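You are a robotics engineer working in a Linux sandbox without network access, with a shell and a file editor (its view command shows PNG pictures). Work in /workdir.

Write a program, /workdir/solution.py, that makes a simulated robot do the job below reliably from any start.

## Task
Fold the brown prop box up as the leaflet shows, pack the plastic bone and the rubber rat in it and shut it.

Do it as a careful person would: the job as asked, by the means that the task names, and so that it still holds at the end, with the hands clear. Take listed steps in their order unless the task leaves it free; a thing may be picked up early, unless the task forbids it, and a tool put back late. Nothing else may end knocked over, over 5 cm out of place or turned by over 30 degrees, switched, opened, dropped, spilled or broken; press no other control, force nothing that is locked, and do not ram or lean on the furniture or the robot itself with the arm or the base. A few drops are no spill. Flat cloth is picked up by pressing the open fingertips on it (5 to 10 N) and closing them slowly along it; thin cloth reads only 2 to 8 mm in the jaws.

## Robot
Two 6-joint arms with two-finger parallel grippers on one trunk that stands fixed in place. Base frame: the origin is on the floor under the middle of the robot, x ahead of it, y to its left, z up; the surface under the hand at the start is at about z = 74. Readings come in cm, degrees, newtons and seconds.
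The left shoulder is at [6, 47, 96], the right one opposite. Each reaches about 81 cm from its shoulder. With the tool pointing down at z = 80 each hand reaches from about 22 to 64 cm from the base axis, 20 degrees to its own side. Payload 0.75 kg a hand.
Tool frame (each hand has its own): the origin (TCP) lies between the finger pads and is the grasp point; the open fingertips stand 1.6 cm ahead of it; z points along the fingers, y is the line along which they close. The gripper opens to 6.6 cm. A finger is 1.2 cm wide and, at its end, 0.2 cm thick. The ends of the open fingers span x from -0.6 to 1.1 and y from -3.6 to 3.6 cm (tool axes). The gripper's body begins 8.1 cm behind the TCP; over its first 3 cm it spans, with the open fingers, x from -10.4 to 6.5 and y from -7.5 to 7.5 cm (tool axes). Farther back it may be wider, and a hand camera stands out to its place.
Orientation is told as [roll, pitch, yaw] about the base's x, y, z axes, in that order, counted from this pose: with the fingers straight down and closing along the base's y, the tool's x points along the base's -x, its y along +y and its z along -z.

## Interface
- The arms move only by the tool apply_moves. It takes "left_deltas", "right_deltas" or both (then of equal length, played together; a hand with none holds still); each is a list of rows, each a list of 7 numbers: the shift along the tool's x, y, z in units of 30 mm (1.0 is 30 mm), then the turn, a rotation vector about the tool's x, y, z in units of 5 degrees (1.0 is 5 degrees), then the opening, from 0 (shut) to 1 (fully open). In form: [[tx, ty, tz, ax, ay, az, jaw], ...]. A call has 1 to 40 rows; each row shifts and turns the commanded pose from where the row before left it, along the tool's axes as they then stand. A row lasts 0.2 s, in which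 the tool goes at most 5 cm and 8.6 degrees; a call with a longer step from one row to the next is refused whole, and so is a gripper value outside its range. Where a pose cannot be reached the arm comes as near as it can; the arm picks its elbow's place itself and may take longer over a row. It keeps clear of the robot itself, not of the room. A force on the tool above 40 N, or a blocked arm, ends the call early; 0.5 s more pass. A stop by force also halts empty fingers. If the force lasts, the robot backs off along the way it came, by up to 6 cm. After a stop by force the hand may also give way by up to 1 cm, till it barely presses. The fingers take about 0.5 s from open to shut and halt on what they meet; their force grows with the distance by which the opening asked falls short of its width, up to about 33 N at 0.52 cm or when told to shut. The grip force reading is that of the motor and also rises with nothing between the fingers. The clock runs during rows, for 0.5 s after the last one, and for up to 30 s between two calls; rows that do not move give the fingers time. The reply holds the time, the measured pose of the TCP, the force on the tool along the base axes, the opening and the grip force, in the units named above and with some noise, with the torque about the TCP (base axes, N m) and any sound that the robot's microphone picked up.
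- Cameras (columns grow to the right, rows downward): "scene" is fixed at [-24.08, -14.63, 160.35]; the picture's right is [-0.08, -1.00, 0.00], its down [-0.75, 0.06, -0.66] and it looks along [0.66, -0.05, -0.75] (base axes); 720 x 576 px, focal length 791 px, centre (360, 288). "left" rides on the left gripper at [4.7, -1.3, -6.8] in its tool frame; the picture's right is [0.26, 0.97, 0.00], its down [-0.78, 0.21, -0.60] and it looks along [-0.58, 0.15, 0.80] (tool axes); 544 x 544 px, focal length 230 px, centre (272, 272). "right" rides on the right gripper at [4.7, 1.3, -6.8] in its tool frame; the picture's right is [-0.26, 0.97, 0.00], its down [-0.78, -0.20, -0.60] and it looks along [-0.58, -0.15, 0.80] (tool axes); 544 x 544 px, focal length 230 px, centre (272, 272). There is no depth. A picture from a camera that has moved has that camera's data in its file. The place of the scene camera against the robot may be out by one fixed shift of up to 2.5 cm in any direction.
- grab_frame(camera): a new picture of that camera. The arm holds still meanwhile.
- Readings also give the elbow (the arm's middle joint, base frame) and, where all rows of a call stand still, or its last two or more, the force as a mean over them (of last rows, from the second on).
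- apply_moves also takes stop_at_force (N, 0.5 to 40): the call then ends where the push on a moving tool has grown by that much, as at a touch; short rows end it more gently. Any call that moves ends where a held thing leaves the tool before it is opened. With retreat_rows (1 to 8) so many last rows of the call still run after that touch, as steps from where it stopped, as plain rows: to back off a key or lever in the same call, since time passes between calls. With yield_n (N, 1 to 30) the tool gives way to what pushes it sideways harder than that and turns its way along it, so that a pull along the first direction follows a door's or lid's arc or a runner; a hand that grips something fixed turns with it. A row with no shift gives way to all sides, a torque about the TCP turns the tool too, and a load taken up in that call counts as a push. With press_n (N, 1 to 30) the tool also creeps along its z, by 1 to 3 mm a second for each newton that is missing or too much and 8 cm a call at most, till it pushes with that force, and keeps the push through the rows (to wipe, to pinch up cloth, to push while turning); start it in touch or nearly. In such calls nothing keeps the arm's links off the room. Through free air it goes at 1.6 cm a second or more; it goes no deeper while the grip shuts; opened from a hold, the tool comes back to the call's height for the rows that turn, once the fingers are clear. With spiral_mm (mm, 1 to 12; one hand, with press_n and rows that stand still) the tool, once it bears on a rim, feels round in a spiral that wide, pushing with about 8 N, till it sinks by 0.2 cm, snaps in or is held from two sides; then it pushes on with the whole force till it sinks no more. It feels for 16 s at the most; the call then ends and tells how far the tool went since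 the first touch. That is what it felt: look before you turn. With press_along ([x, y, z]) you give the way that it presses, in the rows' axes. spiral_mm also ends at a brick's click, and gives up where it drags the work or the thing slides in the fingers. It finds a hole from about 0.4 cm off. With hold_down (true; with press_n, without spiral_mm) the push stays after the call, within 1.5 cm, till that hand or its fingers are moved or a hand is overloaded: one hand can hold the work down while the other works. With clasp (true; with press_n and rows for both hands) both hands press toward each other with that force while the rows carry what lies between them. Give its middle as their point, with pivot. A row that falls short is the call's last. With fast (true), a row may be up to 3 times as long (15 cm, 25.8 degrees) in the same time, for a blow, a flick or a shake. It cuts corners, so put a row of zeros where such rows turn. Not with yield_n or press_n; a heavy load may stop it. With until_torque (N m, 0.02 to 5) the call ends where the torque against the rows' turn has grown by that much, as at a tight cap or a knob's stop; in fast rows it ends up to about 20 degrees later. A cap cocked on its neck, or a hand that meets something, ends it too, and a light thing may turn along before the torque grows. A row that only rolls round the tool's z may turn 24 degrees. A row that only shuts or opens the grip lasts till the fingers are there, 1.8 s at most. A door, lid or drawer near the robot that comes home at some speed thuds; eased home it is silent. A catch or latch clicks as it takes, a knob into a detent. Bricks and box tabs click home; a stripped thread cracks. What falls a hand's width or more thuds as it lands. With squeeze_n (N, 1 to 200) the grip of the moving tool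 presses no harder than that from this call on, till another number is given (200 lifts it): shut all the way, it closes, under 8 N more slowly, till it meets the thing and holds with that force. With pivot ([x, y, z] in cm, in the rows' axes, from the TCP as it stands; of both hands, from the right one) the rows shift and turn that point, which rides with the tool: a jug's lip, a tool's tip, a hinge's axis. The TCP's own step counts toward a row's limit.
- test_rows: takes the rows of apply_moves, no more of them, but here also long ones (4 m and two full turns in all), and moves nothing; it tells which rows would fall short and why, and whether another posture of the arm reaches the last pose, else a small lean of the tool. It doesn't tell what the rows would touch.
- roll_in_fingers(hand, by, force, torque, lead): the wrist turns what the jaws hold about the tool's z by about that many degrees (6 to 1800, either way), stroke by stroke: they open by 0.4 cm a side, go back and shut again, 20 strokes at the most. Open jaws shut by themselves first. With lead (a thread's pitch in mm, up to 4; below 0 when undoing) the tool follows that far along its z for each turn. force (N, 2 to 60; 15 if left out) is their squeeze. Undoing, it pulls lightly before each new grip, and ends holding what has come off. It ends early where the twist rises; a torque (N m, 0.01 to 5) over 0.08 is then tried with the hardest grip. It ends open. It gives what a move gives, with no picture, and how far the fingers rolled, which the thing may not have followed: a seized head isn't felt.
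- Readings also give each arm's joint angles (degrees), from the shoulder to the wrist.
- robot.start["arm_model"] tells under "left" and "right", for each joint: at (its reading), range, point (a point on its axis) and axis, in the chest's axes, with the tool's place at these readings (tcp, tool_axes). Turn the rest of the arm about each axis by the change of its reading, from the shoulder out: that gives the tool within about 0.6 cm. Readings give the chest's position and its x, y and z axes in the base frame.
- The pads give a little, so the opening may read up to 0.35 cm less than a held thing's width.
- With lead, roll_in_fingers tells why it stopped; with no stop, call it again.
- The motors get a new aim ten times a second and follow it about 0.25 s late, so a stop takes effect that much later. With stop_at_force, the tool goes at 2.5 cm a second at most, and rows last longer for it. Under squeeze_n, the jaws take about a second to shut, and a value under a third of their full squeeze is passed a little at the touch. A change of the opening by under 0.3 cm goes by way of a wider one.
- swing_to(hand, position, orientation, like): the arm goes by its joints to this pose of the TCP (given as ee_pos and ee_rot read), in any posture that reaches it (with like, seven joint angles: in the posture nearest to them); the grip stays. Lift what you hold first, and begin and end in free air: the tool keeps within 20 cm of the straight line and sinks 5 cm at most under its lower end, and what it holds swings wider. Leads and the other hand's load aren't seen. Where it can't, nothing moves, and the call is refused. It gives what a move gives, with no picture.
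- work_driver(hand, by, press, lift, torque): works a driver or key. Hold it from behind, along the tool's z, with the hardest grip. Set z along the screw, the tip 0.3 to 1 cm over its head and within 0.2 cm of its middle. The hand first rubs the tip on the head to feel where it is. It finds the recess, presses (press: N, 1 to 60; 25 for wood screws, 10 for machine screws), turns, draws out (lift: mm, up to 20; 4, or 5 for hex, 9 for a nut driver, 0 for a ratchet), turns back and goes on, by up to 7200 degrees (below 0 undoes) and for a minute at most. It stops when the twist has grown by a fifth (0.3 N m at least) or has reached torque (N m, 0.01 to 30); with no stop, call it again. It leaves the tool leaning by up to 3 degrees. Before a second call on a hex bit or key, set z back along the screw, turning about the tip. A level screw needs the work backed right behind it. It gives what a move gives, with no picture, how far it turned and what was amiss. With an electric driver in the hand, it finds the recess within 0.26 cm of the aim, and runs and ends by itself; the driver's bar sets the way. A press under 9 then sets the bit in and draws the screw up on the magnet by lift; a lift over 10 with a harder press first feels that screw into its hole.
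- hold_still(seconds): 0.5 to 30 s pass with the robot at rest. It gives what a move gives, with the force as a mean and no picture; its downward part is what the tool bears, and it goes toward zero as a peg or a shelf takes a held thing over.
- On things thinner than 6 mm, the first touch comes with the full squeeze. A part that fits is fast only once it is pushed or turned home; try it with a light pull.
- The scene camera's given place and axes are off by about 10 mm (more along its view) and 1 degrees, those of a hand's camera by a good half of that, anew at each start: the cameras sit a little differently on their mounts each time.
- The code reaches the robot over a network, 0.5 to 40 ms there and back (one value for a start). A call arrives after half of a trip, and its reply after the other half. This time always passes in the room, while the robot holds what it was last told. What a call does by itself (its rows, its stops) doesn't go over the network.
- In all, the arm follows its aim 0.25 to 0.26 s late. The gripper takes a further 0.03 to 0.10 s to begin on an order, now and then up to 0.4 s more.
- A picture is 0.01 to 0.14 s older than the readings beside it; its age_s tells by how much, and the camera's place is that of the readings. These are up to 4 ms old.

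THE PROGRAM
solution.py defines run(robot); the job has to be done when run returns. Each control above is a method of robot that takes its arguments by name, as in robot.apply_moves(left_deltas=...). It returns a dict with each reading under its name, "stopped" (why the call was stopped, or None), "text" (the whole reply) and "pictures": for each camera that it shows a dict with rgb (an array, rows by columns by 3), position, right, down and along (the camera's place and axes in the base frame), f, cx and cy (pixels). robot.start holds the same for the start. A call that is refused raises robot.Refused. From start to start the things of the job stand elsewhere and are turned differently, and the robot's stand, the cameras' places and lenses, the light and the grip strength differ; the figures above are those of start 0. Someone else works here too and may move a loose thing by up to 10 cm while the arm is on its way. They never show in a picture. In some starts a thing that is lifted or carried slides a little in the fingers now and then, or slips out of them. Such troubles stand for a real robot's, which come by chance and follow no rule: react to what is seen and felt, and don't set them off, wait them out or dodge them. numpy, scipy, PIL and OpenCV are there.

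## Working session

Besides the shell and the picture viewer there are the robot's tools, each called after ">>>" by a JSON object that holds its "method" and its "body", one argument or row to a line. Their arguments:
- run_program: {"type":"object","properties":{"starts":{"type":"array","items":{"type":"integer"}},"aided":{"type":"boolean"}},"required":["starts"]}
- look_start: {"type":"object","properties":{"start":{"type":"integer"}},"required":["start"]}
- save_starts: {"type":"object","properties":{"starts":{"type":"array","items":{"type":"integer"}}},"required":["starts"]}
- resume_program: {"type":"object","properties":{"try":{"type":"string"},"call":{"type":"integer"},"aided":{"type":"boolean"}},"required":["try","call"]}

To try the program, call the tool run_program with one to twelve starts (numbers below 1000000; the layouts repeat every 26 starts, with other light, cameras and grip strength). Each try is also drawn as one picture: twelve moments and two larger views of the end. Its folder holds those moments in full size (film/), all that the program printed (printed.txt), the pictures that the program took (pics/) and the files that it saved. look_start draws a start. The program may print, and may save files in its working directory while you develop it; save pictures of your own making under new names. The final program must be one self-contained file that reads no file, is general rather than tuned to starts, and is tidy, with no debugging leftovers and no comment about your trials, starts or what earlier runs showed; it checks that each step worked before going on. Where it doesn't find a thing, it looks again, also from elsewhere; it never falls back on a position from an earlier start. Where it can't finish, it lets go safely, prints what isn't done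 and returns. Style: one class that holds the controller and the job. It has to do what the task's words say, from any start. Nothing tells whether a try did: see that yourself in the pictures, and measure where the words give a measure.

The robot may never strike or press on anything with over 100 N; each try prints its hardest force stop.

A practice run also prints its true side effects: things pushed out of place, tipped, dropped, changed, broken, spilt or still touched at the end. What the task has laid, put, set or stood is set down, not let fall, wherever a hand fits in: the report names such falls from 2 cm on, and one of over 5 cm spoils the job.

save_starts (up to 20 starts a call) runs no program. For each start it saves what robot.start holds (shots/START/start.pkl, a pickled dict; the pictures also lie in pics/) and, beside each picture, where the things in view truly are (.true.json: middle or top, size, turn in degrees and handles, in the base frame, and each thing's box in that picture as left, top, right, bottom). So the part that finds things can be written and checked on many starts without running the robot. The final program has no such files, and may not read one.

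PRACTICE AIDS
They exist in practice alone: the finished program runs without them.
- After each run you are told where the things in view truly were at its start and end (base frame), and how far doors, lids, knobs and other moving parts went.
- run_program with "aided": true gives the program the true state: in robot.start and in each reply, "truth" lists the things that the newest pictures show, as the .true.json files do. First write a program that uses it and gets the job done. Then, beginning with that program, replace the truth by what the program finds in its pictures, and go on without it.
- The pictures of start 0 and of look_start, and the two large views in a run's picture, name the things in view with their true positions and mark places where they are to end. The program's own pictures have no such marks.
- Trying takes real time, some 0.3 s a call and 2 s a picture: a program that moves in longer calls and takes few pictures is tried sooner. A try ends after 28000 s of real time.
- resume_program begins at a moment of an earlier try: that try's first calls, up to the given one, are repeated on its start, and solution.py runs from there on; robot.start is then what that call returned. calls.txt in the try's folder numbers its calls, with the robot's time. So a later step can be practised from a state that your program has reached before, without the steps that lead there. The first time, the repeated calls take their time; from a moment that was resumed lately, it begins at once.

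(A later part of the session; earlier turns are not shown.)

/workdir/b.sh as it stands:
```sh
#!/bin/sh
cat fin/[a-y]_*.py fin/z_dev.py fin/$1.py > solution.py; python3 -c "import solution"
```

```bash
cd /workdir && cat fin/g_plan.py fin/i_pack.py fin/j_run.py
```

```text
    # ------------------------------------------------------------ looking about

    def role_margins(self, role, poses, obstacles=None):
        """The margin of each of a role's options (columns) with its work at each of some poses (rows)."""
        origin, frame = box_frame(poses)
        tcp, tool = origin[:, None] + role.tcps @ np.swapaxes(frame, 1, 2), frame[:, None] @ role.tools
        margin, q = self.arm_margin(role.hand, tcp, tool, role.ways[0].jaw, role.reach)
        if obstacles:
            centres, radii = hand_balls(tcp, tool, role.ways[0].jaw)
            margin = np.minimum(margin, 1 + 2 * (obstacles.query(centres, distance_upper_bound=7)[0] - radii).min(-1))
        wrapped = np.maximum.reduceat(q[..., 5], role.starts, 1) - np.minimum.reduceat(q[..., 5], role.starts, 1) > 215
        return np.minimum.reduceat(margin, role.starts, 1) - 9 * wrapped

    def in_the_clear(self, hand, ways):
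        """Those of some poses in the box frame that the hand can take in free air, with their margins."""
        goals = [way.carried(*self.frame()) for way in ways]
        return self.air_margin(hand, [(goal.tcp, goal.R) for goal in goals], OPEN) - 1.5

    def overviews(self, hand, target, heights):
        """Poses from which a hand's camera sees a point of the box frame well, with the joint angles for them."""
        tools = [aim(lean(*down), vec(*polar(yaw), 0)) for down in [(0, 0), *product(range(0, 360, 60), (20, 38))] for yaw in range(0, 360, 30)]
        ways = [viewing(target, tool, height) for tool in tools if tool[2] @ [-.4, 0, .9] < -.66 for height in heights]
        margins = self.in_the_clear(hand, ways)
        found = [(way, self.solve(hand, way)) for way, margin in zip(ways, margins) if margin > min(1.5, margins.max() - 1)]
        return [(way, q) for way, q in found if q is not None]

    def study(self, hand, count):
        """Look at the box from very different postures, which shows where the hand truly is against its readings."""
        self.studied.add(hand)
        self.park(HANDS[hand == 'left'])
        targets = ((0, 0), (0, -16)) if hand == 'right' else ((0, 4), (0, 12))
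        postures = np.array([q for target in targets for _, q in self.overviews(hand, target, (9, 14))])
        if not len(postures):
            return
        steepness = [forward(hand, q)[1][2] @ [.4, 0, -.9] for q in postures]
        chosen, weight = [postures[np.argmax(steepness)]], vec(1, 1, 1, 1.5, 1.5, .5)
        while len(chosen) < count:
            chosen.append(postures[np.linalg.norm((postures[:, None] - chosen) * weight, axis=-1).min(1).argmax()])
        for q in chosen[:1] + sorted(chosen[1:], key=lambda q: q[5] * (1 if chosen[0][5] < 0 else -1)):
            self.swing(hand, q, OPEN)
            self.look(hand)

    def best_outlook(self, hand, outlooks):
        """Of some poses, and those higher up or nearer the box's middle, the one in the clear that shows the work best."""
        lens, spot, ways = self.lenses[hand], outlooks[0].p * [1, 1, 0], []
        for way, inward, height in product(outlooks, (0, 4, 8), (0, 3, 6, 10)):
            ways.append(way.shifted(height * UP - inward * unit(spot + [0, 2, 0]), jaw=OPEN))
        margins = self.in_the_clear(hand, ways)

        def cost(way):
            view = replace(lens, axes=lens.axes @ way.R.T, eye=way.tcp + way.R @ lens.eye)
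            return shortcoming(view, self.state[STATE['folds']], self.spread('folds'), spot) + .07 * np.linalg.norm(way.p - ways[0].p)

        return min((way for way, margin in zip(ways, margins) if margin > min(0, margins.max() - .1)), key=cost)

    def locate(self, hand, outlooks):
        """Look at the box with the hand turned as it will work; if that fails, from elsewhere."""
        here, near = self.here(hand), outlooks[0]
        if self.fresh == hand and np.linalg.norm(here.p - near.p) < 14 and np.linalg.norm(rotvec(here.R.T @ near.R)) < 25:
            return
        self.travel(hand, self.best_outlook(hand, outlooks))
        if not self.look(hand):
            self.find_box(hand)
            self.travel(hand, self.best_outlook(hand, outlooks))
            self.look(hand)

    def find_box(self, hand, slack=10):
        for height in (15, 21, 26):
            postures = [q for _, q in self.overviews(hand, (0, -2), (height,))]
            for sign in (1, -1) if postures else ():
                self.swing(hand, min(postures, key=lambda q: abs(q[5] + 60 * sign) + abs(q[3]) + abs(q[4] - 80)), OPEN)
                if self.look(hand, slack=slack):
                    return
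                slack = 22
        if not self.look('scene', slack=slack):
            raise Stuck('the box cannot be made out')

    def survey(self):
        """Find the box, the two things and the free part of the table."""
        for hand in ('right', 'left'):
            self.draw_back(hand)
        shots = [self.shoot('scene')]
        found = self.update(shots[0])
        for x, y, tilt, flip in ((37, -42, -25, 1), (39, -25, 0, 1), (40, -12, 20, 1), (40, -4, 42, 1), (37, -8, 32, -1)):
            self.swing('right', joints_for('right', vec(x, y, 104), aim(lean(90, tilt), vec(-flip, 0, 0))), OPEN)
            shots.append(self.shoot('right'))
            found |= self.update(shots[-1])
        if not found:
            self.find_box('right')
        views = [self.view(shot) for shot in shots if shot[0] in self.colours]
        sightings = {name: max((find_item(v, name, vec(48, 2), 30) for v in views), key=lambda x: x[0]) for name in (RAT, BONE)}
        self.items = {name: pose for name, (score, pose) in sightings.items() if score > ITEM_SEEN}
        self.table, self.room = map_room(views, np.vstack([self.card_points()[:, :2], *map(item_points, self.items.values())]))
        for name in sightings.keys() - self.items.keys():
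            self.find_thing(name)

    # ------------------------------------------------------------ where the box should lie

    def place_margin(self, step, poses):
        """How well the box lies on the table at some poses, as far as a step needs."""
        origin, frame = box_frame(poses)
        support, card = (origin[:, None, :2] + points[:, :2] @ np.swapaxes(frame[:, :2, :2], 1, 2) for points in (step.support, step.outline))
        return np.min([2 * floor_plan(self.table, support).min(1), floor_plan(self.table, card).min(1) + 9,
                       floor_plan(self.room, card).min(1) - 1.5, card[..., 1].min(1) + 62,
                       (card[..., 0] - np.where(step.outline[:, 2] > 1, 21, 17)).min(1)], 0)

    def step_margin(self, step, poses):
        margin = self.place_margin(step, poses)
        for role in step.roles:
            hopeful = np.flatnonzero(margin > -4)
            for part in np.array_split(hopeful, len(hopeful) // 400 + 1) if len(hopeful) else ():
                margin[part] = np.minimum(margin[part], self.role_margins(role, poses[part]).max(1))
        return margin

    @staticmethod
    def item_gap(zone, poses, points):
        """The gap between a zone in the box frame, at some poses, and a thing along `points`."""
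        local = (points - poses[..., None, :2]) @ about(2, poses[..., 2])[..., :2, :2]
        return zone.query(local, distance_upper_bound=12)[0].min(-1) - 2.3

    def route(self, name):
        """Where the box should lie for this step and each later one: well within reach, with few moves."""
        names = list(self.steps)[list(self.steps).index(name):]
        poses, values, value = np.vstack([self.state[STATE['box']], STATIONS]), [], np.zeros(1)
        for step in map(self.steps.get, names[::-1]):
            if step not in self.margins:
                grid = self.step_margin(step, STATIONS).reshape([len(axis) for axis in STATION_GRID])
                self.margins[step] = (grid - .3 * np.minimum(4, grid - minimum_filter(grid, 3))).ravel()
            margin = np.r_[self.step_margin(step, poses[:1]), self.margins[step]]
            cost = .12 * np.maximum(3 - margin, 0) ** 2 + 2 * np.maximum(.3 - margin, 0)
            for item in self.items.values():
                cost += .3 * (self.item_gap(step.zone, poses, item_points(item)) < 1.5)
            if step is self.steps[name]:
                cost[0] -= .7 * (margin[0] > .8)
                cost += .06 * abs(poses[:, 2] - poses[0, 2]) * (not wall_pinches(self.state[STATE['folds']]))
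            value = cost + np.minimum(value, value.min() + 1.3)
            values.insert(0, value)
        chosen = [0]
        for value in values:
            effort = abs(poses - poses[chosen[-1]]) @ [.01, .01, .02]
            chosen.append(np.argmin(value + effort + (effort > 0)))
        return dict(zip(names, poses[chosen[1:]]))

    def choose(self, name):
        """The best means for each role of a step, with the box where it is."""
        pose = self.state[STATE['box']][None]
        return [role.means[np.argmax(np.minimum(self.role_margins(role, pose)[0], 2.5) + role.merits)] for role in self.steps[name].roles]

    def arrange(self, name, outlooks):
        """Bring the box to where a step can be done, clear the way and have a close look; gives the means for the step."""
        step = self.steps[name]
        hand = step.roles[0].hand
        for attempt in range(6):
            route = self.route(name)
            if self.clear_way(route):
                continue
            away = abs(route[name] - self.state[STATE['box']]) @ [1, 1, .25]
            if attempt < 5 and away > 3 * (self.step_margin(step, self.state[STATE['box']][None])[0] > -.3):
                self.drag(route[name])
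                continue
            if hand not in self.studied:
                self.study(hand, 7)
            self.park(HANDS[hand == 'left'])
            before = self.state[STATE['box']].copy()
            self.locate(hand, outlooks(*self.choose(name)))
            if abs(self.state[STATE['box']] - before) @ [1, 1, .3] < 1.5:
                break
        if self.step_margin(step, self.state[STATE['box']][None])[0] < -2:
            raise Stuck(f'there is no room to fold the {name}')
        return self.choose(name)

    def drag_path(self, goal, pinched):
        """Poses from here to a goal; a card that is only pressed on turns only while it slides, so it goes round in circles."""
        start = self.state[STATE['box']]
        change = goal - start
        laps = 0 if pinched else np.ceil(max(0, abs(change[2]) / 1.5 - np.linalg.norm(change[:2]) - 3) / 14)
        t = np.linspace(0, 1, 8 + 12 * int(laps))[:, None]
        return start + t * change + 2.2 * np.hstack([1 - cos(360 * laps * t), sin(360 * laps * t), 0 * t])

    def drag(self, goal):
        """Slide the box over the table: by a raised side wall, or else with both open fingertips pressed on it."""
        self.park('left')
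        folds = self.state[STATE['folds']]
        ways = wall_pinches(folds)
        pinched = bool(ways)
        obstacles = cKDTree(raised_card(folds))
        role = Role('right', [(way, [way, way.raised(7)], -2 * (1 + way.R[2, 2])) for way in ways or blank_presses()
                              if clearance(way, obstacles) > .6])
        path = self.drag_path(goal, pinched)
        origin, frame = box_frame(path)
        support = floor_plan(self.table, origin[:, None] + np.array([way.p for way in role.means]) @ np.swapaxes(frame, 1, 2))
        margins = np.minimum(self.role_margins(role, path), support - 4 + 99 * pinched)
        way = role.means[np.argmax(margins.min(0).clip(None, 3) + role.merits)]
        self.locate('right', [way.raised(7)])
        self.approach('right', way.raised(6))
        if pinched:
            self.approach('right', way)
            held = way.raised(.15, jaw=0)
            self.move('right', replace(held, rows=6), squeeze_n=12, learn=False)
        else:
            held = replace(way, push=-11 * UP)
            self.touch_down('right', held)
        self.move('right', *(self.in_box(held.carried(*box_frame(pose))) for pose in self.drag_path(goal, pinched)), step=1.2, smooth=True)
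        self.state[STATE['box']] = goal
        self.move('right', replace(way, rows=4), way.raised(1.3, rows=3), way.raised(7), learn=False)
        self.disturbed(*((.8, 2) if pinched else (1.5, 7)))
        self.locate('right', [way.raised(7)])

    def touch_down(self, hand, way):
        """Come down on the card and press as `way` says."""
        self.approach(hand, way.raised(1))
        self.move(hand, replace(way, push=-3 * UP, rows=3), replace(way, rows=4))

    def lift_off(self, hand, height=10):
        way = self.here(hand)
        self.move(hand, way.raised(0, rows=4), way.raised(1.3, rows=3), way.raised(height), learn=False)

    # ------------------------------------------------------------ the bone and the rat

    def sight(self, name, shot, middle, half):
        """Look for a loose thing in a shot and note where it is."""
        view = self.view(shot)
        score, pose = find_item(view, name, middle, half) if view else (0, None)
        if score > ITEM_SEEN:
            self.items[name] = pose
        return score > ITEM_SEEN

    def find_thing(self, name):
        """Search for a loose thing: where it last was, then all over the table, with either hand's camera."""
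        places = [pose[:2] for pose in [self.items.pop(name, None)] if pose is not None] + [vec(38, 12), vec(56, 14), vec(46, -12)]
        for height, place, hand in product((14, 22), places, HANDS):
            origin, frame = self.frame()
            postures = [q for _, q in self.overviews(hand, (place - origin[:2]) @ frame[:2, :2], (height,))]
            if postures:
                self.park(HANDS[hand == 'left'])
                self.swing(hand, min(postures, key=lambda q: abs(q[3:] - [0, 80, 90 * (height > 14)]).sum()), OPEN)
                if self.sight(name, self.shoot(hand), place, 22):
                    return
        raise Stuck(f'the {name} is nowhere to be seen')

    def in_the_way(self, name):
        """Points on the raised card and on the other things, in the base frame."""
        origin, frame = self.frame()
        others = [pose for other, pose in self.items.items() if other != name] + [self.from_box(pose) for pose in self.packed.values()]
        bodies = [np.c_[item_points(pose) + side * polar(pose[2] + 90), [TABLE_Z + 2] * 5] for pose in others for side in (-1.2, 1.2)]
        return cKDTree(np.vstack([origin + raised_card(self.state[STATE['folds']]) @ frame.T, *bodies]))

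    def from_box(self, pose):
        origin, frame = self.frame()
        return vec(*(origin[:2] + frame[:2, :2] @ pose[:2]), pose[2] + self.state[STATE['box']][2])

    def plan_carry(self, name, spots, merits, hands=HANDS):
        """The best way to take a thing to one of some spots: its margin, the hand, the spot and the hand's poses."""
        twists = np.repeat([0, -20, 20], 2)
        picks, obstacles, plans = self.items[name] + np.outer(twists + [0, 180] * 3, [0, 0, 1]), self.in_the_way(name), []
        for hand in hands:
            role = grasp_role(hand)
            margin = np.minimum(self.role_margins(role, picks, obstacles)[:, None], self.role_margins(role, spots, obstacles))
            spin = wrap(spots[:, 2] - picks[:, 2:])
            worth = np.minimum(margin, 2) + role.merits + (merits - .003 * abs(spin) - .02 * abs(twists)[:, None])[..., None]
            for i, j, k in zip(*np.unravel_index(np.argsort(-worth, None)[:60], worth.shape)):
                path = picks[i] + np.linspace(0, 1, 7)[:, None] * vec(*(spots[j] - picks[i])[:2], spin[i, j])
                ways = [role.means[k].raised(7.5).carried(*box_frame(pose)) for pose in path]
                margins, q = self.arm_margin(hand, np.array([w.tcp for w in ways]), np.array([w.R for w in ways]), 3, 59.5)
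                if margins.min() > min(0, margin[i, j, k]) - .5 and abs(np.diff(q, axis=0)).max() < 60:
                    plans.append((worth[i, j, k], margin[i, j, k], hand, path[-1], [self.in_box(w) for w in ways]))
                    break
        return max(plans, key=lambda plan: plan[0])[1:] if plans else (-9, None, None, None)

    def inspect(self, hand, way):
        """A shot of the place of a grasp, with the hand turned about as for the grasp."""
        choices = list(product((0, 15, -15, 30, -30), (11, 15, 19)))
        ways = [viewing(way.p[:2], way.R @ about(1, tilt), height, .28) for tilt, height in choices]
        costs = [abs(tilt) / 30 + height / 8 + 15 * max(0, w.R[2] @ [-.3, 0, .95] + .8) for (tilt, height), w in zip(choices, ways)]
        self.travel(hand, ways[np.argmin(costs - 4 * np.minimum(self.in_the_clear(hand, ways), 0))])
        return self.shoot(hand)

    def pick_up(self, hand, pick):
        """Come down round a thing, a little to one side if a finger lands on it, and shut the fingers."""
        closing, fingers = pick.R[:, 1], pick.R[:, 2]
        self.travel(hand, pick.raised(7.5, jaw=OPEN))
        for aside in (0, 1, -1):
            grasp = pick.shifted(-aside * np.copysign(1, closing[2]) * closing * [1, 1, 0], jaw=OPEN)
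            around = grasp.raised(1.6 * abs(closing[2]))
            self.move(hand, around.shifted(UP - 2.5 * fingers))
            self.move(hand, around, step=1)
            if self.here(hand, measured=True).p[2] < around.p[2] + .8:
                break
        self.move(hand, replace(grasp, jaw=0, rows=4), replace(grasp, jaw=0, rows=4), squeeze_n=16, learn=False)

    def carry(self, name, destinations, floor=0.):
        """Take a thing to the best of the spots that `destinations` gives, and note where it ends up."""
        for _ in range(4):
            margin, hand, spot, ways = self.plan_carry(name, *destinations())
            if margin < -2:
                return
            if hand not in self.studied:
                self.study(hand, 7)
                continue
            self.park(HANDS[hand == 'left'])
            before = self.items[name]
            if not self.sight(name, self.inspect(hand, ways[0]), before[:2], 14):
                self.find_thing(name)
            if np.linalg.norm((self.items[name] - before)[:2]) < 3:
                break
        margin, hand, spot, ways = self.plan_carry(name, *destinations(), hands=[hand])
        if margin < -2:
            return
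        place = ways[-1].raised(floor - 7.4)
        self.pick_up(hand, ways[0].raised(-7.5))
        wide = min(self.width(hand) + 1.8, 5.4)
        for leg in (ways[:1], ways[1:], [place.raised(2), place]):
            if .7 < self.width(hand) < 5:
                if floor and leg[-1] is place:
                    self.look(hand, slack=0)
                self.move(hand, *(replace(way, jaw=0) for way in leg), step=3)
        if not .7 < self.width(hand) < 5:
            here = self.here(hand)
            self.move(hand, replace(here, jaw=wide, rows=3), here.raised(max(1, 10 - here.p[2]), jaw=wide))
            self.items[name] = self.from_box(vec(*here.p[:2], 0))
            self.find_thing(name)
            return
        self.items[name] = self.from_box(vec(*place.p[:2], spot[2] - self.state[STATE['box']][2]))
        self.move(hand, replace(place, jaw=0, rows=2), replace(place, jaw=wide, rows=4), place.raised(7, jaw=wide), place.raised(10, jaw=OPEN))
        self.disturbed(.3, 1)
        shot = self.inspect(hand, place)
        if floor:
            self.update(shot)
        self.sight(name, shot, self.items[name][:2], 6)

    def swept(self, route):
        """The zones that steps need, each with the poses that the box takes for it and on the way there."""
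        last = self.state[STATE['box']]
        for name, pose in route.items():
            yield self.steps[name].zone, pose[None]
            if (pose != last).any():
                yield self.steps[name].footprint, np.linspace(last, pose, 6)
            last = pose

    def resting_places(self, name, route):
        """Spots on the table where a thing is out of the way of all that is to come, and their merits."""
        spots = np.array(list(product(range(26, 68, 2), range(-30, 36, 2), range(0, 180, 30))), float)
        points = spots[:, None, :2] + np.arange(-4, 4.1, 2)[:, None] * polar(spots[:, 2]).T[:, None]
        gap = np.minimum(2 * floor_plan(self.table, points) - 5, 2 * floor_plan(self.room, points) - 9).min(1)
        for pose in (pose for other, pose in self.items.items() if other != name):
            gap = np.minimum(gap, 2 * cKDTree(item_points(pose)).query(points)[0].min(1) - 10)
        for zone, poses in self.swept(route):
            for pose in poses:
                hopeful = gap > -2
                gap[hopeful] = np.minimum(gap[hopeful], self.item_gap(zone, pose, points[hopeful]))
        merits = .6 * np.minimum(gap, 5) - .08 * np.linalg.norm(spots[:, :2] - SHOULDER['left'][:2], axis=1)
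        best = np.argsort(-merits)[:80]
        return np.vstack([spots[best], spots[best] + [0, 0, 180]]), np.tile(merits[best], 2)

    def clear_way(self, route):
        """Move aside a thing that lies in the way of a route's first step.  True if one was handled."""
        first = dict(list(route.items())[:1])
        for name, pose in self.items.items():
            if self.moves[name] < 4 and min(self.item_gap(zone, poses, item_points(pose)).min() for zone, poses in self.swept(first)) < .8:
                self.moves[name] += 1
                self.carry(name, partial(self.resting_places, name, route))
                return True
        return False

    def slots(self):
        """Spots in the tray, clear of the wings and the flap that are to come down into it and of what is packed."""
        spots = np.array([(x, -1.3, yaw + half) for x in (-3.2, -2.6, 2.6, 3.2) for yaw in (80, 90, 100) for half in (0, 180)])
        gaps = np.array([min([tray_margin(spot)] + [cKDTree(item_points(pose)).query(item_points(spot))[0].min() - 4.4
                                                    for pose in self.packed.values()]) for spot in spots])
        return np.array([self.from_box(spot) for spot in spots]), np.minimum(gaps, 1) + 3 * np.minimum(gaps, 0)

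    def pack(self, name):
        for attempt in range(6):
            if self.plan_carry(name, *self.slots())[0] < .3 and attempt in (0, 2):
                self.carry(name, partial(self.resting_places, name, self.route('lid')))
                continue
            self.carry(name, self.slots, floor=.3)
            origin, frame = self.frame()
            pose = vec(*((self.items[name][:2] - origin[:2]) @ frame[:2, :2]), self.items[name][2] - self.state[STATE['box']][2])
            if tray_margin(pose) > -.8:
                self.packed[name] = pose
                del self.items[name]
                return
        raise Stuck(f'the {name} cannot be put in the box')

    # ------------------------------------------------------------ the job

    def stages(self):
        """Each stage's title, whether its result is in place, and its work."""
        yield 'finding the things', self.table is not None, self.survey
        yield 'measuring the right hand', 'right' in self.studied, partial(self.study, 'right', 7)
        for name in ('right side', 'left side'):
            yield f'raising the {name}', self.locked or self.angle(name) > 70, partial(self.crease, name, 81, 76, WALL_BENDING)
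        for name in ('left front ear', 'right front ear', 'left back ear', 'right back ear'):
            yield f'turning the {name} in', self.locked or self.angle(name) > 64, partial(self.turn_ear, name)
        yield 'creasing the top of the front wall', self.locked or self.inner_slope() > 38, self.bend_wall_top
        yield 'locking the front wall', self.locked, self.roll_front_wall
        for name in ('left lid wing', 'right lid wing'):
            yield f'raising the {name}', self.angle(name) > 80, partial(self.crease, name, 90, 84, WING_BENDING)
        yield 'creasing the lid flap', self.angle('lid flap') > 48, partial(self.crease, 'lid flap', 56, 50, WING_BENDING[:3])
        yield 'raising the back wall', self.angle('back wall') + self.angle('lid') > 16, self.raise_back_wall
        for name in (RAT, BONE):
            yield f'packing the {name}', name in self.packed, partial(self.pack, name)
        yield 'shutting the lid', self.lid_is_shut(), self.shut

    def perform(self, title, work):
        work()

    def run(self):
        """Go through the stages; after a setback, look at the box afresh and take up whatever is not in place."""
        setbacks, title = Counter(), None
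        while max(setbacks.values(), default=0) < 3:
            try:
                if setbacks and self.table is not None:
                    self.disturbed(1.5, 4)
                    self.find_box('right')
                for title, done, work in self.stages():
                    if not done:
                        self.perform(title, work)
                self.let_go()
                return
            except (Stuck, self.robot.Refused) as trouble:
                setbacks[title] += 1
                self.setback(title, trouble)
                self.let_go()
        print('Not done:', '; '.join(title for title, done, _ in self.stages() if not done))

    def setback(self, title, trouble):
        print(f'Setback in {title}: {trouble}')

    def let_go(self):
        """Stop pressing, set down whatever is held, and take both hands clear."""
        for hand in HANDS:
            way = self.here(hand, measured=True)
            with suppress(Stuck, self.robot.Refused):
                if way.p[2] < 12:
                    wide = min(OPEN, self.width(hand) + 1.5)
                    self.move(hand, way.raised(0, rows=3), way.raised(.3, jaw=wide, rows=3), way.raised(12 - way.p[2], jaw=wide), learn=False)
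        for hand in HANDS:
            with suppress(self.robot.Refused):
                self.park(hand)
```

```bash
cd /workdir && cat fin/z_dev.py; cat t1.py; cat dry.py
```

```text
# ================================================================ development only
import pickle, time, os, traceback
cv2.setNumThreads(1)
np.set_printoptions(precision=2, suppress=True, linewidth=200)
STD=('clock','ee_pos','ee_rot','force','torque','grip_width','grip_force','joint angles','elbow','chest position','chest axes','mean force')
def V(v,d=1): return '('+','.join(f'{x+0:.{d}f}' for x in np.round(v,d)+0.)+')'
def short(n): return ''.join(w[0] for w in n.split())
class Dev(BoxJob):
    cap=2100
    def __init__(s,robot):
        super().__init__(robot); s.out=open('log.txt','w'); s.calls=0; s.T={}; s.shots=[]; s.verbose=0; s.told={}; s.note(robot.start); s.t0=time.time()
    def say(s,*a): print(f'#{s.calls}',*a,file=s.out,flush=True)
    def note(s,r):
        for t in r.get('truth',[]): s.T[t['name'].replace('brown prop box ','')]=t
    def call(s,control,**k):
        if s.reply['clock']>s.cap: raise StopIteration
        r=super().call(control,**k); s.calls+=1; s.note(r)
        extra=[l for l in r['text'].split('\n') if l.split(':')[0].replace('left_','').replace('right_','') not in STD and 'allow a turn' not in l and 'stops so far' not in l]
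        extra=' '.join(extra).replace('stopped: ','').replace('the force on the tool passed its limit','F').replace(' hand','').replace('out of reach, approached as far as the arm can','OUT').split('(the readings')[0].split('; the commanded')[0]
        if extra: s.say('  !',extra[:330],*[V(s.here(h,True).p) for h in HANDS if h+'_deltas' in k])
        return r
    def shoot(s,camera):
        r=s.robot.grab_frame(camera=camera); s.calls+=1; s.note(r); s.seen=[t['name'].replace('brown prop box ','') for t in r.get('truth',[])]
        shot=(camera,r['pictures'][camera],None if camera=='scene' else read_joints(camera,s.reply)); s.shot_no=s.calls
        pic={k:v for k,v in shot[1].items() if k!='rgb'}; pic['rgb']=cv2.imencode('.png',shot[1]['rgb'])[1]
        pickle.dump(dict(shot=(camera,pic,shot[2]),state=s.state.copy(),doubt=s.doubt.astype(np.float64),colours=dict(s.colours),T=dict(s.T),items=dict(s.items)),open(f'shot{s.calls:03d}.pkl','wb'))
        return shot
    def fit(s,view,folds,prior):
        r=fit_box(view,folds,prior); s.fits.append(r); s.scanned=np.flatnonzero(np.diag(prior)[6:]>16); return r
    def errors(s):
        b=s.T.get('brown prop box'); f=s.state[STATE['folds']]; sd=s.spread('folds'); x=s.state[STATE['box']]
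        e='' if not b else 'e'+V([*(x[:2]-b['centre'][:2]),wrap(x[2]-b['yaw']-180)])
        tr=lambda n:s.T[n]['now'] if n in s.T else np.nan
        return V(x,0)+e+' '+' '.join(f"{short(n)}={f[i]:.0f}~{sd[i]:.0f}"+(f'/{tr(n):.0f}' if n in s.T else '') for i,n in enumerate(NAMES) if i in s.scanned or abs(f[i]-tr(n))>5)
    def update(s,shot,**k):
        s.scanned=[]; s.fits=[]; ok=super().update(shot,**k)
        s.say('  look',shot[0][0],'ok' if ok else 'BAD',*[f'{r[2]}:{r[3]:.2f}' for r in s.fits],s.errors()); return ok
    def sight(s,name,shot,middle,half):
        ok=super().sight(name,shot,middle,half); t=s.T.get(name)
        s.say('  sight',name,ok,V(s.items[name]) if ok else '',V([*(s.items[name][:2]-t['centre'][:2]),wrap(s.items[name][2]-t['yaw'],180)]) if ok and t else ''); return ok
    def drag(s,goal): s.say(' drag',V(s.state[66:69],0),'->',V(goal,0)); super().drag(goal)
    def stroke(s,f,a,sq,dip,**k):
        r=super().stroke(f,a,sq,dip,**k); s.say(f' stroke {a:.0f} sq{sq:.0f}',V(f.along[:2],0),f.slant,f.corner,'peak',r and round(r)); return r
    def overbend(s,f,a,*k): s.say(f' overbend {a:.0f}'); return super().overbend(f,a,*k)
    def plan_carry(s,name,*a,**k):
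        r=super().plan_carry(name,*a,**k); s.say(' carry',name,f'{r[0]:.1f}',r[1],*([V(r[2],0),V(r[3][0].R[:,2])] if r[1] else [])); return r
    def move(s,hand,*ways,**k):
        r=super().move(hand,*ways,**k)
        if s.verbose:
            h=s.here(hand,True); p=h.p; s.say('   ',hand[0],V(p),'e'+V(p-ways[-1].p),'r'+V(rotvec(h.R@ways[-1].R.T)),f'j{ways[-1].jaw:.1f}',f'w{s.width(hand):.1f}','F'+V(s.frame()[1].T@s.reply[hand+'_force'],0),s.spy())
        return r
    def spy(s):
        if not s.T or s.verbose<2: return ''
        s.note(s.robot.grab_frame(camera='scene')); s.calls+=1; now={short(n):round(s.T[n]['now']) for n in NAMES if n in s.T and 'now' in s.T[n]}; b=s.T['brown prop box']; x=s.state[66:69]
        o=' '.join(f'{k}={v}' for k,v in now.items() if abs(v-s.told.get(k,0))>2); s.told.update({k:v for k,v in now.items() if abs(v-s.told.get(k,0))>2})
        return o+' B'+V([*((b['centre'][:2]-x[:2])@s.frame()[1][:2,:2]),wrap(b['yaw']+180-x[2])])
    def store(s):
        d={k:v for k,v in s.__dict__.items() if k not in('robot','reply','out','steps','margins','fits','last_fit','verbose','last','verb','t0')}; d['arms']={h:vars(a) for h,a in s.arms.items()}
        d['lenses']={h:{k:(x if k in('f','centre','hidden','axes','eye') else None) for k,x in vars(a).items()} for h,a in s.lenses.items()}
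        pickle.dump(d,open(f'state{s.calls}.pkl','wb'))
    def load(s,f):
        s.__dict__.update(pickle.load(open(f,'rb'))); s.arms={h:Arm(**a) for h,a in s.arms.items()}; s.lenses={h:View(**a) for h,a in s.lenses.items()}
    def perform(s,title,work):
        i=[t for t,_,_ in s.stages()].index(title); s.verbose=s.verb.get(i,0); s.say(f'== {i} {title} t={s.reply["clock"]:.0f} real={time.time()-s.t0:.0f}'); s.store()
        if i>s.last: raise StopIteration
        work(); s.verbose=0
    def setback(s,title,trouble): s.say('== SETBACK',title,str(trouble)[:200]); s.verbose=0
    def go(s,last=99,verbose={}):
        s.last,s.verb=last,verbose
        try: s.run()
        except StopIteration: pass
        except Exception as e: s.say('== FAIL',traceback.format_exc()[-900:])
        s.say('== END',f't={s.reply["clock"]:.0f} real={time.time()-s.t0:.0f}',s.lid_is_shut(),list(s.packed))
from dry import *
import collections
tray={'left side':82,'right side':82,'left front ear':78,'right front ear':78,'left back ear':84,'right back ear':84}
lock={**tray,'left side':90,'right side':90,'front wall':90,'wall top':92,'inner wall':88}; wings={**lock,'left lid wing':96,'right lid wing':96,'lid flap':68}
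def fw(s):
    left,holder=s.arrange('front wall',Across.front_outlooks); s.hold('right',holder,25); s.locate('left',left.front_outlooks())
    try: s.lift_front_wall(left)
    except Stuck as e:
        if 'reach' in str(e): raise
    s.roll_in(left); s.pull_home(left); s.lift_off('right')
def shut(s): s.lid_is_shut=lambda:True; s.shut()
def wt(s): s.bend_wall_top()
def cr(n,sch): return lambda s:(lambda f:(s.stroke(f,0,10,-.6),s.stroke(f,35,10,-.6,on_to=125),s.overbend(f,68,sch,1)))(s.arrange(n,Flap.outlooks)[0])
J={'left side':({},cr('left side',WALL_BENDING)),'right side':({},cr('right side',WALL_BENDING)),'left lid wing':(lock,cr('left lid wing',WING_BENDING)),'right lid wing':(lock,cr('right lid wing',WING_BENDING)),
'lid flap':(lock,cr('lid flap',WING_BENDING[:3])),'wall top':({**tray,'wall top':8},wt),'front wall':({**tray,'wall top':50},fw),'back wall':(wings,lambda s:s.raise_back_wall()),'lid':({**wings,'back wall':28},shut)}
for e in tray:
    if 'ear' in e: J[e]=({**tray,e:0},lambda s,e=e:s.turn_ear(e))
rng=np.random.default_rng(0); s0=Dry((40,-20,0))
for name in sys.argv[1:] or J:
    folds,work=J[name]; m=s0.step_margin(STEPS[name],STATIONS); ok=np.flatnonzero(m>1); res=collections.Counter(); ex=[]
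    for i in rng.choice(ok,14):
        s=Dry(STATIONS[i],folds); s.play_=s.play; allq=[]
        s.play=lambda h,st,**k:(allq.extend([] if k.get('smooth') else [(joint_margin(x[0]),abs(x[0]-y[0]).max(),x[0]) for x,y in zip(st[1:],st)]),s.play_(h,st,**k))[1]
        try: work(s); r='ok'
        except Stuck as e: r=str(e)[-14:]
        if 'reach' in r: ex.append((STATIONS[i],s.rec[-1][0],s.rec[-1][1].p.round(),s.arms[s.rec[-1][0]].q.round()))
        elif min(x[0] for x in allq)<3.1 or max(x[1] for x in allq)>22: r='limit'; ex.append((STATIONS[i],'lim',min(allq,key=lambda x:x[0])[2].round(),max(allq,key=lambda x:x[1])[1:][1].round()))
        res[r]+=1
    print(name,len(ok),dict(res),*ex[:2],flush=True)
import sys,pickle,types,numpy as np; sys.path.insert(0,'/workdir')
from solution import *
import solution as S
STEPS=plan_steps()
class Rob:
    class Refused(Exception): pass
    start=pickle.load(open('/workdir/shots/15/start.pkl','rb'))
class Dry(BoxJob):
    def __init__(s,pose,folds={},k=7):
        S.plan_steps=lambda:STEPS
        super().__init__(Rob()); s.reply=dict(s.reply); s.state[66:69]=pose; s.state[69:]=fold_vector(folds); s.rec=[]; s.Q=[]
        s.table,s.room,_,_=pickle.load(open(f'/workdir/v/map{k}.pkl','rb')); s.studied={'left','right'}
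        for h in HANDS: s.put(h,joints_for(h,*PARKED[h]))
    def put(s,h,q):
        s.arms[h].q=q; t,R=forward(h,q)[:2]; s.reply[h+'_ee_pos']=t; s.reply[h+'_ee_rot']=Rotation.from_matrix(R@DOWN).as_euler('xyz',degrees=True)
        g=SIDE[h]; x=q*[g,1,1,g,1,g]; s.reply[h+'_joint angles']=[x[0],x[1],0,*x[2:]]
    def play(s,hand,steps,**k):
        for q,push,jaw in steps:
            a=s.arms[hand]; a.q,a.push,a.jaw=q,push,jaw; s.next_row(hand); s.Q.append((hand,q,joints_for(hand,*a.sent,q),push))
        s.put(hand,steps[-1][0]); s.reply[hand+'_grip_width']=max(jaw,1.5); return True
    def wait(s,t): pass
    def width(s,h): return s.arms[h].jaw+1.2
    def locate(s,hand,outlooks): s.travel(hand,replace(outlooks[0],jaw=OPEN)); s.Q=[x for x in s.Q if x[3].any()]
    def arrange(s,name,outlooks):
        m=s.choose(name); s.locate(s.steps[name].roles[0].hand,outlooks(*m)); return m
    def move(s,hand,*ways,**k): s.rec+=[(hand,w) for w in ways]; return super().move(hand,*ways,**k)
```

```bash
cd /workdir && sed -i "s/s.put(hand,steps\[-1\]\[0\]); s.reply\[hand+'_grip_width'\]=max(jaw,1.5); return True/s.put(hand,steps[-1][0]); s.reply[hand+'_grip_width']=max(jaw,1.5); s.reply[hand+'_grip_force']=9; return True/" dry.py && ./b.sh x2 && time timeout 250 python3 t1.py "left side" "right side" "left lid wing" "lid flap"; cat fin/e_steps.py
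```

```text
left side 158 {'ok': 13, 'limit': 1} (array([ 40., -26.,  18.]), 'lim', array([ 32.,  49.,  74., -10.,  63., -75.]), array([ 36.,  33., 110., -60.,  19., -20.]))
right side 431 {'ok': 14}
left lid wing 739 {'ok': 14}
lid flap 1369 {'ok': 14}


# ---------------------------------------------------------------- how each fold is made

@dataclass
class Flap:
    """Folding with one hand: a fingertip holds the card down inside the crease while the other works the panel."""
    hinge: np.ndarray
    out: np.ndarray
    length: float
    along: np.ndarray
    slant: float
    corner: int

    def way(self, inside, z, roll, width, jaw=None, press=0, rows=1, inward=0):
        """The inner fingertip at (inside, z) from the crease, the outer one `width` from it and `roll` higher."""
        closing = self.out * cos(roll) + UP * sin(roll)
        fingers = (self.out * sin(roll) - UP * cos(roll)) * cos(self.slant) + self.along * sin(self.slant)
        tool = aim(fingers, -self.corner * np.sign(cross(closing, fingers) @ self.along) * closing)
        return Way(self.hinge + self.out * inside + UP * z + closing * width / 2, tool,
                   np.clip(width if jaw is None else jaw, 0, OPEN), -press * UP - inward * self.out, rows, (1.1 if self.corner > 0 else -.6, 0, 1.7))

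    def toed(self, angle):
        """Turned so that the outer fingertip meets the panel's edge with its low corner first."""
        return replace(self, out=self.out * cos(angle) - self.along * sin(angle), along=self.along * cos(angle) + self.out * sin(angle))

    def span(self, inside, roll, angle):
        """The opening at which the outer finger meets the panel's free edge."""
        return (self.length * polar(angle) - [inside, HALF_CARD]) @ polar(roll)

    def gap(self, inside, roll, angle):
        """The opening at which the outer finger meets the panel anywhere."""
        face = np.linspace(0, self.length)[:, None] * polar(angle) + HALF_CARD * polar(angle - 90) - [inside, .1]
        height = face @ polar(roll + 90)
        return np.clip((face @ polar(roll) - .06 * height)[height > min(0, height.max() - .01)].max(), .3, OPEN)

    def outlooks(self):
        return [self.way(inside, 9, 0, OPEN) for inside in (-1.5, 2)]

    def side_looks(self):
        """Poses from which even a slight rise of the panel shows."""
        return [self.way(inside, 8, roll, OPEN).shifted(aside * self.along) for inside in (3, 6, 9) for roll in (0, -15) for aside in (0, -5, 5)]


# The two sweeps of an ear: the inner fingertip's distance and bearing from the corner, by how much the
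# jaws lead the ear at some of its angles, the slants that serve, and the ear's first and last angle
EAR_SWEEPS = ((4.8, 170, ((0, 70), (25, 8)), (0, 10, -10, 20), (-14, 74)),
              (4.6, 242, ((33, 60, 100, 145), (22, 32, 25, 5)), (20, 10, 27), (33, 150)))
EAR_CARD = {name: np.vstack([surface_samples(name, .2) + z * UP for z in (-HALF_CARD, HALF_CARD)]) for name in NAMES if 'ear' in name}


@dataclass
class Ear:
    """Turning an ear in: one fingertip holds the base down and the other sweeps round it."""
    name: str
    sweep: tuple
    slant: float
    flip: int
    wall: float = 85

    def way(self, angle, z=.2, press=0, rows=1, wider=0):
        distance, bearing, lead = self.sweep[:3]
        mirror = vec(1 if 'left' in self.name else -1, 1 if 'front' in self.name else -1, 1)
        anchor = mirror * vec(*(distance * polar(bearing) + [8.15, 8.33]), 0)
        card, width = panel_point(self.name, EAR_CARD[self.name], {self.name: angle, PANELS[self.name][0]: self.wall}), 5
        for _ in range(2):
            roll = max(4.5, np.degrees(.25 / max(width, 2)))
            closing, side, up = (about(2, angle + np.interp(angle, *lead)) @ about(1, -roll) @ about(0, -self.slant)).T * mirror
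            foot = anchor + .6 * abs(side[2]) * UP
            sideways, outward, height = np.array([side, closing, up]) @ (card - foot - .3 * UP).T
            width = (outward - .07 * height - 4 * np.max([0 * height, -height, abs(sideways) - .6 - .39 * height], 0)).max()
        width = np.clip(width + wider, 0, OPEN)
        return Way(foot + z * UP + closing * width / 2, aim(-up, self.flip * closing), width, -press * UP, rows)

    def astride(self, angle, z):
        """Above the start of a sweep, moved out so that the outer finger is well clear of the ear."""
        way = self.way(angle, z, wider=OPEN)
        return way.shifted(self.flip * way.R[:, 1] * np.clip(self.way(angle).jaw + 1.3 - OPEN, 0, None))

    def outlooks(self):
        return [self.way(angle, 9.5, wider=OPEN) for angle in (self.sweep[-1][0], 70)]


@dataclass
class Across:
    """Poses for work across the box, given by y and z; the hand rolls about the box's x axis."""
    x: float = 0
    flip: int = -1
    slant: float = 0

    def between(self, point, roll, width=0, jaw=None, push=(0, 0), rows=1):
        """By the point between the fingertips."""
        up = vec(-sin(self.slant), *(cos(self.slant) * polar(90 - roll)))
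        return Way(vec(self.x, *point), aim(-up, self.flip * vec(0, *polar(180 - roll))),
                   np.clip(width if jaw is None else jaw, 0, OPEN), vec(0, *push), rows)

    def front(self, point, roll, width=0, *more, **named):
        """By the fingertip on the front wall's side."""
        return self.between(point + width / 2 * polar(180 - roll), roll, width, *more, **named)

    # The front wall, in three pieces: the wall itself, its narrow top, and the inner wall

    def front_outlooks(self, *_):
        return [self.between((y, z), roll, OPEN) for y, z, roll in ((20.5, 11, 35), (18, 12, 35), (17, 12.5, 45))]

    def under_inner_wall(self, angle):
        roll, hinge = np.interp(angle, [30, 90], [46, 56]), vec(13.56, HALF_CARD) + HALF_CARD * polar(angle - 90)
        point = hinge + (5.2 * polar(angle) - 1.3 * polar(90 - roll) if angle < 90 - roll else 3.9 * polar(angle))
        point += max(0, .2 - point[1]) / cos(roll) * polar(90 - roll)
        return self.front(point, roll, 2.5, push=3 * min(1, angle / 15) * polar(angle + 90) - [0, 2 * (angle < 12)], rows=2)

    def round_inner_wall(self, wall, top, width, out=0, lift=0, rows=2):
        roll = max(-5, 85 - top - wall)
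        point = vec(8.67, HALF_CARD) + 5.1 * polar(wall) + (2.8 + out) * polar(90 - roll)
        return self.between(point, roll, width, push=lift * polar(wall + 90), rows=rows)

    def under_front_wall(self, wall, off=0):
        point = vec(8.67, HALF_CARD) + (.3 + off) * polar(wall - 90) + 4 * polar(wall)
        return self.front(np.maximum(point, .4), 50, push=3 * (off == 0) * polar(wall + 90), rows=2)

    def rolling_in(self, stage, off=0):
        """One finger behind the front wall, the other turning the inner wall down into the tray."""
        wall, top, inner, depth, roll, *push = (np.interp(stage, range(len(ROLLING)), column) for column in ROLLING.T)
        total, width = wall + top + inner, 4.3
        point = panel_point('inner wall', (0, 14.24 + depth, -HALF_CARD), {'front wall': wall, 'wall top': top, 'inner wall': inner})[1:]
        point += (off + np.interp(total, [100, 150, 200], [.2, .15, 0])) * polar(total - 90)
        if stage >= 3:
            foot = vec(8.67, HALF_CARD) + HALF_CARD * polar(wall - 90) - point
            to_face = np.linalg.solve(np.array([polar(-roll), polar(wall)]).T, foot)[0]
            width = max(to_face, (foot + 4.9 * polar(wall)) @ (polar(-roll) - .07 * polar(90 - roll)), .9)
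        return self.between(point + width / 2 * polar(-roll), roll, width, push=push)

    def on_wall_top(self, z, out=0, press=0, rows=1):
        return self.between(vec(8.82 + out, z) - .55 * polar(48), 48, 1.1, push=(0, -press), rows=rows)

    # The back wall, the lid and its flap

    def round_lid_flap(self, rise, flap, width, out=0, lift=0, rows=2):
        flap -= .15 * rise
        point = lid_point(.9 * rise, .1 * rise, 16.29) + (2 + out) * polar(180 - rise - flap)
        return self.between(point, rise + flap - 90, width, push=lift * polar(90 - rise), rows=rows)

    def flap_outlooks(self, rise, flap):
        return [self.round_lid_flap(rise, flap, OPEN, out) for out in (10, 8)]

    def lid_outlooks(self):
        return [self.between((y, z), roll, OPEN) for y, z, roll in ((-14, 22, -30), (-20, 24, -35), (-28, 25, -40))]

    def behind_lid(self, wall, lid, along, roll, width=0, push=1.5, off=.2, rows=2):
        point = lid_point(wall, lid, along) + off * polar(270 - wall - lid) + (width / 2 + .1) * polar(-roll)
        return self.between(point, roll, width, push=push * polar(90 - wall - lid), rows=rows)

    def tucking(self, slope, y, push, below=2.3):
        """The front finger at y, `below` the flap's crease; the rear one on the lid, which stands at this slope."""
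        point = vec(y, 5.05 + 16.29 * sin(slope) - below)
        roll = min(np.arange(-50, 30, .25), key=lambda r: abs((point + 6.69 * polar(180 - r) + [8.9, -5.05]) @ polar(90 + slope) - .2))
        return self.front(point, roll, OPEN, push=push, rows=3)

    def closing(self, wall, lid, flap):
        """The poses that swing the lid over, hook its flap in and lead it down, in groups."""
        along = 11 + 2.2 * cos(flap) / sin(flap)
        return [[self.behind_lid(wall, lid, 14, -65, push=0), self.behind_lid(wall + 15, lid + 5, 14, -65),
                 self.behind_lid(max(70, wall + 20), lid + 16, 13.5, -65)],
                [self.behind_lid(85, max(22, lid + 18), 13, -60), self.behind_lid(88, max(35, lid + 20), 12.5, -55)],
                [self.behind_lid(88, 47, along, -50), self.behind_lid(88, 47, along, -50, OPEN, rows=5),
                 self.behind_lid(87, 55, along, -18, OPEN)],
                [self.tucking(32, 5.4, (-1, -1)), self.tucking(25, 6.3, (-1.5, -1))],
                [self.tucking(19, 6.9, (-2, -1)), self.tucking(15, 7.1, (-2, -1))],
                [self.tucking(12, 7.3, (-2, -2)), self.tucking(9, 7.6, (-1, -2), 2)]]

    def on_lid(self, z, press=0, rows=4):
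        return self.between((5.6, z), -14, OPEN, push=(0, -press), rows=rows)


# the panel's angle, the hand's roll and its press
WALL_BENDING = ((85, 5, 14), (100, 25, 14), (120, 36, 16), (140, 36, 18), (153, 32, 20))
WING_BENDING = ((85, 8, 12), (100, 26, 13), (125, 36, 14), (150, 35, 15), (168, 22, 16))
# The hand's roll, the jaws' bite, and the push downward and towards the crease, as a panel's edge is pinched
PINCHING = ((0, .3, 21, 0), (.4, .6, 21, 1), (.8, .9, 21, 2), (1.2, 1.2, 22, 3), (1.8, 1.5, 23, 3), (2.6, 1.7, 24, 4), (3.6, 1.8, 25, 5), (5, 1.8, 26, 6))
DIPS = (-1, -1.8, 0, -2.8, -1, 1, -1.8)     # changes of the hand's roll, tried in turn where a panel's edge is not caught
# front wall, wall top, inner wall; the finger's place on the inner wall; the hand's roll; its push along y and z
ROLLING = np.array([(42, 52, 1, 2.6, 48, 0, 0), (52, 62, 3, 2.6, 50, -1, -1), (62, 70, 5, 2.6, 52, -2, -1.5),
                    (74, 72, 5, 2.6, 54, -4, -1), (81, 77, 5, 2.7, 48, -4, -2.5), (83, 88, 7, 2.8, 38, -3, -4),
                    (85, 93, 14, 3.1, 28, -3, -5), (89, 96, 30, 3.3, 19, -3, -6), (90, 97, 46, 4, 12, -3, -5)])


def lid_point(wall, lid, along):
    return vec(-8.65, HALF_CARD) + 4.9 * polar(180 - wall) + along * polar(180 - wall - lid)


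# ---------------------------------------------------------------- the steps, and what room each needs

class Role:
    """The ways in which one hand can do its part of a step; each option is (means, key poses, merit)."""

    def __init__(self, hand, options, reach=57):
        self.hand, self.reach = hand, reach
        self.means, groups, self.merits = zip(*options)
        self.ways = [way for group in groups for way in group]
        self.starts = np.cumsum([0] + [len(group) for group in groups[:-1]])
        self.tcps, self.tools = np.array([w.tcp for w in self.ways]), np.array([w.R for w in self.ways])


class Step:
    """The hands' roles, the folds made before, and the points of the blank that need the table under them."""

    def __init__(self, roles, folds, support=()):
        self.roles, self.support = roles, np.array([(x, y) for x in (-6.5, 6.5) for y in (-7, 7)] + list(support))
        card = box_points(fold_vector(folds))[:, :2]
        self.outline = np.array([panel_point(name, (*corner, 0), folds) for name in NAMES for corner in PANELS[name][3]])
        low = [centre[:2] + radius * polar(a) for role in roles for way in role.ways
               for centre, radius in zip(*hand_balls(way.tcp, way.R, way.jaw)) if centre[2] - radius < 3.2 for a in range(0, 360, 60)]
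        self.footprint, self.zone = cKDTree(card), cKDTree(np.vstack([card] + low))


def clearance(way, obstacles):
    """How far a hand, but for its fingertips, stays from the points in a tree."""
    centres, radii = hand_balls(way.tcp, way.R, way.jaw)
    return (obstacles.query(centres)[0] - radii).min()


def raised_card(folds):
    points = box_points(folds)
    return np.vstack([points[points[:, 2] > 1], 99 * UP])


def flap_role(hinge, out, length, slants, rolls=(-4, 12, 28, 42)):
    flaps = [Flap(vec(*hinge, 0), vec(*out, 0), length, side * vec(out[1], out[0], 0), slant, corner)
             for side in (1, -1) for slant in slants for corner in (1, -1)]
    return Role('right', [(f, [f.way(-1, .3, roll, 6) for roll in rolls] + [f.way(-4, .3, 0, 6), f.way(-2, 9, 0, 6)],
                           .15 * f.corner - .02 * f.slant) for f in flaps], 54)


def ear_role(name, sweep):
    ears = [Ear(name, sweep, slant, flip) for slant in sweep[3] for flip in (1, -1)]
    return Role('right', [(e, e.outlooks()[:1] + [e.way(a) for a in np.linspace(*sweep[-1], 4)], -.2 * sweep[3].index(e.slant))
                          for e in ears])


def holder_role(hand, point, tilts, azimuths, others, folds):
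    """Shut fingertips that hold the blank down at a point, clear of the card and of the other hand's poses."""
    card, options = cKDTree(raised_card(fold_vector(folds))), []
    for tilt, azimuth, yaw in product(tilts, azimuths, range(0, 360, 30)):
        tool = aim(lean(azimuth, tilt), vec(*polar(yaw), 0))
        way = Way(vec(*point), tool, 0, tip=(.25 - .6 * np.clip(8 * tool[2, 0], -1, 1), 0, 1.68))
        room = min(gap_between([way], others) - 1.5, clearance(way, card) - .5)
        if room > 0:
            options.append((way, [way, way.raised(10)], .3 * min(room, 2) - .01 * tilt))
    return Role(hand, sorted(options, key=lambda option: -option[2])[:30])


def grasp_role(hand):
    """Grasps of a thing that lies along the x axis."""
    options = []
    for roll, slant in product(range(-24, 25, 12), range(-50, 51, 10)):
        way = Way(vec(0, 0, .5 + 1.4 * abs(sin(roll)) + .6 * abs(sin(slant))), about(0, roll) @ about(1, slant) @ DOWN, 5.6)
        options.append((way, [way, way.raised(9)], -.04 * abs(roll) - .02 * abs(slant)))
    return Role(hand, options, 59.5)


def wall_pinches(folds):
    """Poses with the fingers on either side of a raised side wall."""
    ways = []
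    for (name, x), y, slant, flip in product((('left side', 1), ('right side', -1)), (-2, 2), range(-30, 31, 15), (1, -1)):
        angle = folds[INDEX[name]]
        up = vec(x * cos(angle), 0, sin(angle))
        if angle > 60:
            ways.append(Way(vec(8.15 * x, y, HALF_CARD) + 2.8 * up, aim(vec(0, sin(slant), 0) - cos(slant) * up, vec(flip, 0, 0)), 4))
    return ways


def blank_presses():
    """Poses with both open fingertips on the flat blank."""
    return [Way(vec(0, y, .2), about(2, yaw) @ about(1, slant) @ DOWN, tip=(.25 + .85 * np.sign(slant), 0, 1.68))
            for y, yaw, slant in product((0, -4.5, 5, -21), range(0, 360, 30), range(-28, 29, 14))]


def tray_margin(pose):
    """How far a thing in the tray is from where the lid's wings and flap come down."""
    x, y = item_points(pose).T
    return min((4.7 - abs(x)).min(), (y + 6).min(), (3.6 - y).min())


def plan_steps():
    """All steps in their order."""
    steps, folds, left = {}, {}, Across()

    def add(name, roles, result, support=()):
        steps[name] = Step(roles, dict(folds), support)
        folds.update(result)

    for name, x in (('right side', -1), ('left side', 1)):
        add(name, [flap_role((8.15 * x, 0), (x, 0), 4.9, (10, 16))], {name: 85}, [(13 * x, 0)])
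    for name in ('left front ear', 'right front ear', 'left back ear', 'right back ear'):
        add(name, [ear_role(name, sweep) for sweep in EAR_SWEEPS], {name: 78})
    add('inner wall', [flap_role((0, 13.56), (0, 1), 5.22, (12, 17), (-4, 12, 28))], {}, [(0, 19.5)])

    lifter = Across(-3)
    lifting = [lifter.front((21, 3), 46, 2.5), lifter.front((22, 9), 46, 2.5), *map(lifter.under_inner_wall, (5, 60, 104))]
    add('wall top', [Role('left', [(lifter, lifting, 0)]),
                     holder_role('right', (0, 10.8, .2), (30, 36), (75, 90, 105), lifting, folds)], {'wall top': 52}, [(-3, 20.5)])
    rolling = [left.round_inner_wall(0, 52, 3.2, 8), left.round_inner_wall(0, 52, 3.2), left.round_inner_wall(35, 52, 0),
               left.under_front_wall(15), left.under_front_wall(88), left.front((8.8, .2), 2, 3.3)]
    rolling += [left.rolling_in(stage) for stage in (0, 3, 6, 8)]
    add('front wall', [Role('left', [(left, rolling, 0)], 59),
                       holder_role('right', (0, -5, .2), (15, 22, 28), range(0, 181, 30), rolling, folds)],
        {'front wall': 90, 'wall top': 90, 'inner wall': 90}, [(0, 13)])
    pressing = [Way(vec(0, 7.95, 5.3), aim(lean(60, tilt), vec(flip, 0, 0)), 0) for tilt in (18, 10) for flip in (1, -1)]
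    add('wall rim', [Role('right', [(way, [way, way.raised(7)], -.1 * (i // 2)) for i, way in enumerate(pressing)])], {})

    for name, x in (('left lid wing', 1), ('right lid wing', -1)):
        add(name, [flap_role((7.7 * x, -23.3), (x, 0), 3.98, (12, 18))], {name: 95}, [(12 * x, -23.3), (0, -28)])
    add('lid flap', [flap_role((0, -29.84), (0, -1), 4.05, (12, 18))], {'lid flap': 70}, [(0, -34.5)])

    hands = [Across(0, flip, slant) for flip in (1, -1) for slant in (0, 10)]
    raising = Role('right', [(a, [a.round_lid_flap(rise, 70, 0) for rise in (0, 30, 60, 80)]
                              + [a.round_lid_flap(rise, 70, 3.5, 7) for rise in (0, 40)], -.02 * a.slant) for a in hands], 59)
    add('back wall', [raising, holder_role('left', (-1, 2.2, .2), (25, 31, 37), (-85, -70, -55, -40), raising.ways[:2], folds)],
        {'back wall': 28})
    holding = [Across(-5).on_wall_top(5.2), Across(-5).on_wall_top(11, 4)]
    hands = [Across(2.5, -1, slant) for slant in (10, 5)]
    shutting = [(a, [a.between((-35, 20), -45), a.behind_lid(28, 0, 14, -65, off=4), a.on_lid(5.6)]
                 + [group[-1] for group in a.closing(28, 0, 70)], .03 * a.slant) for a in hands]
    add('lid', [Role('right', shutting, 59), Role('left', [(Across(-5), holding, 0)])], {})
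    return steps
real	0m14.135s
user	0m13.802s
sys	0m0.156s
```

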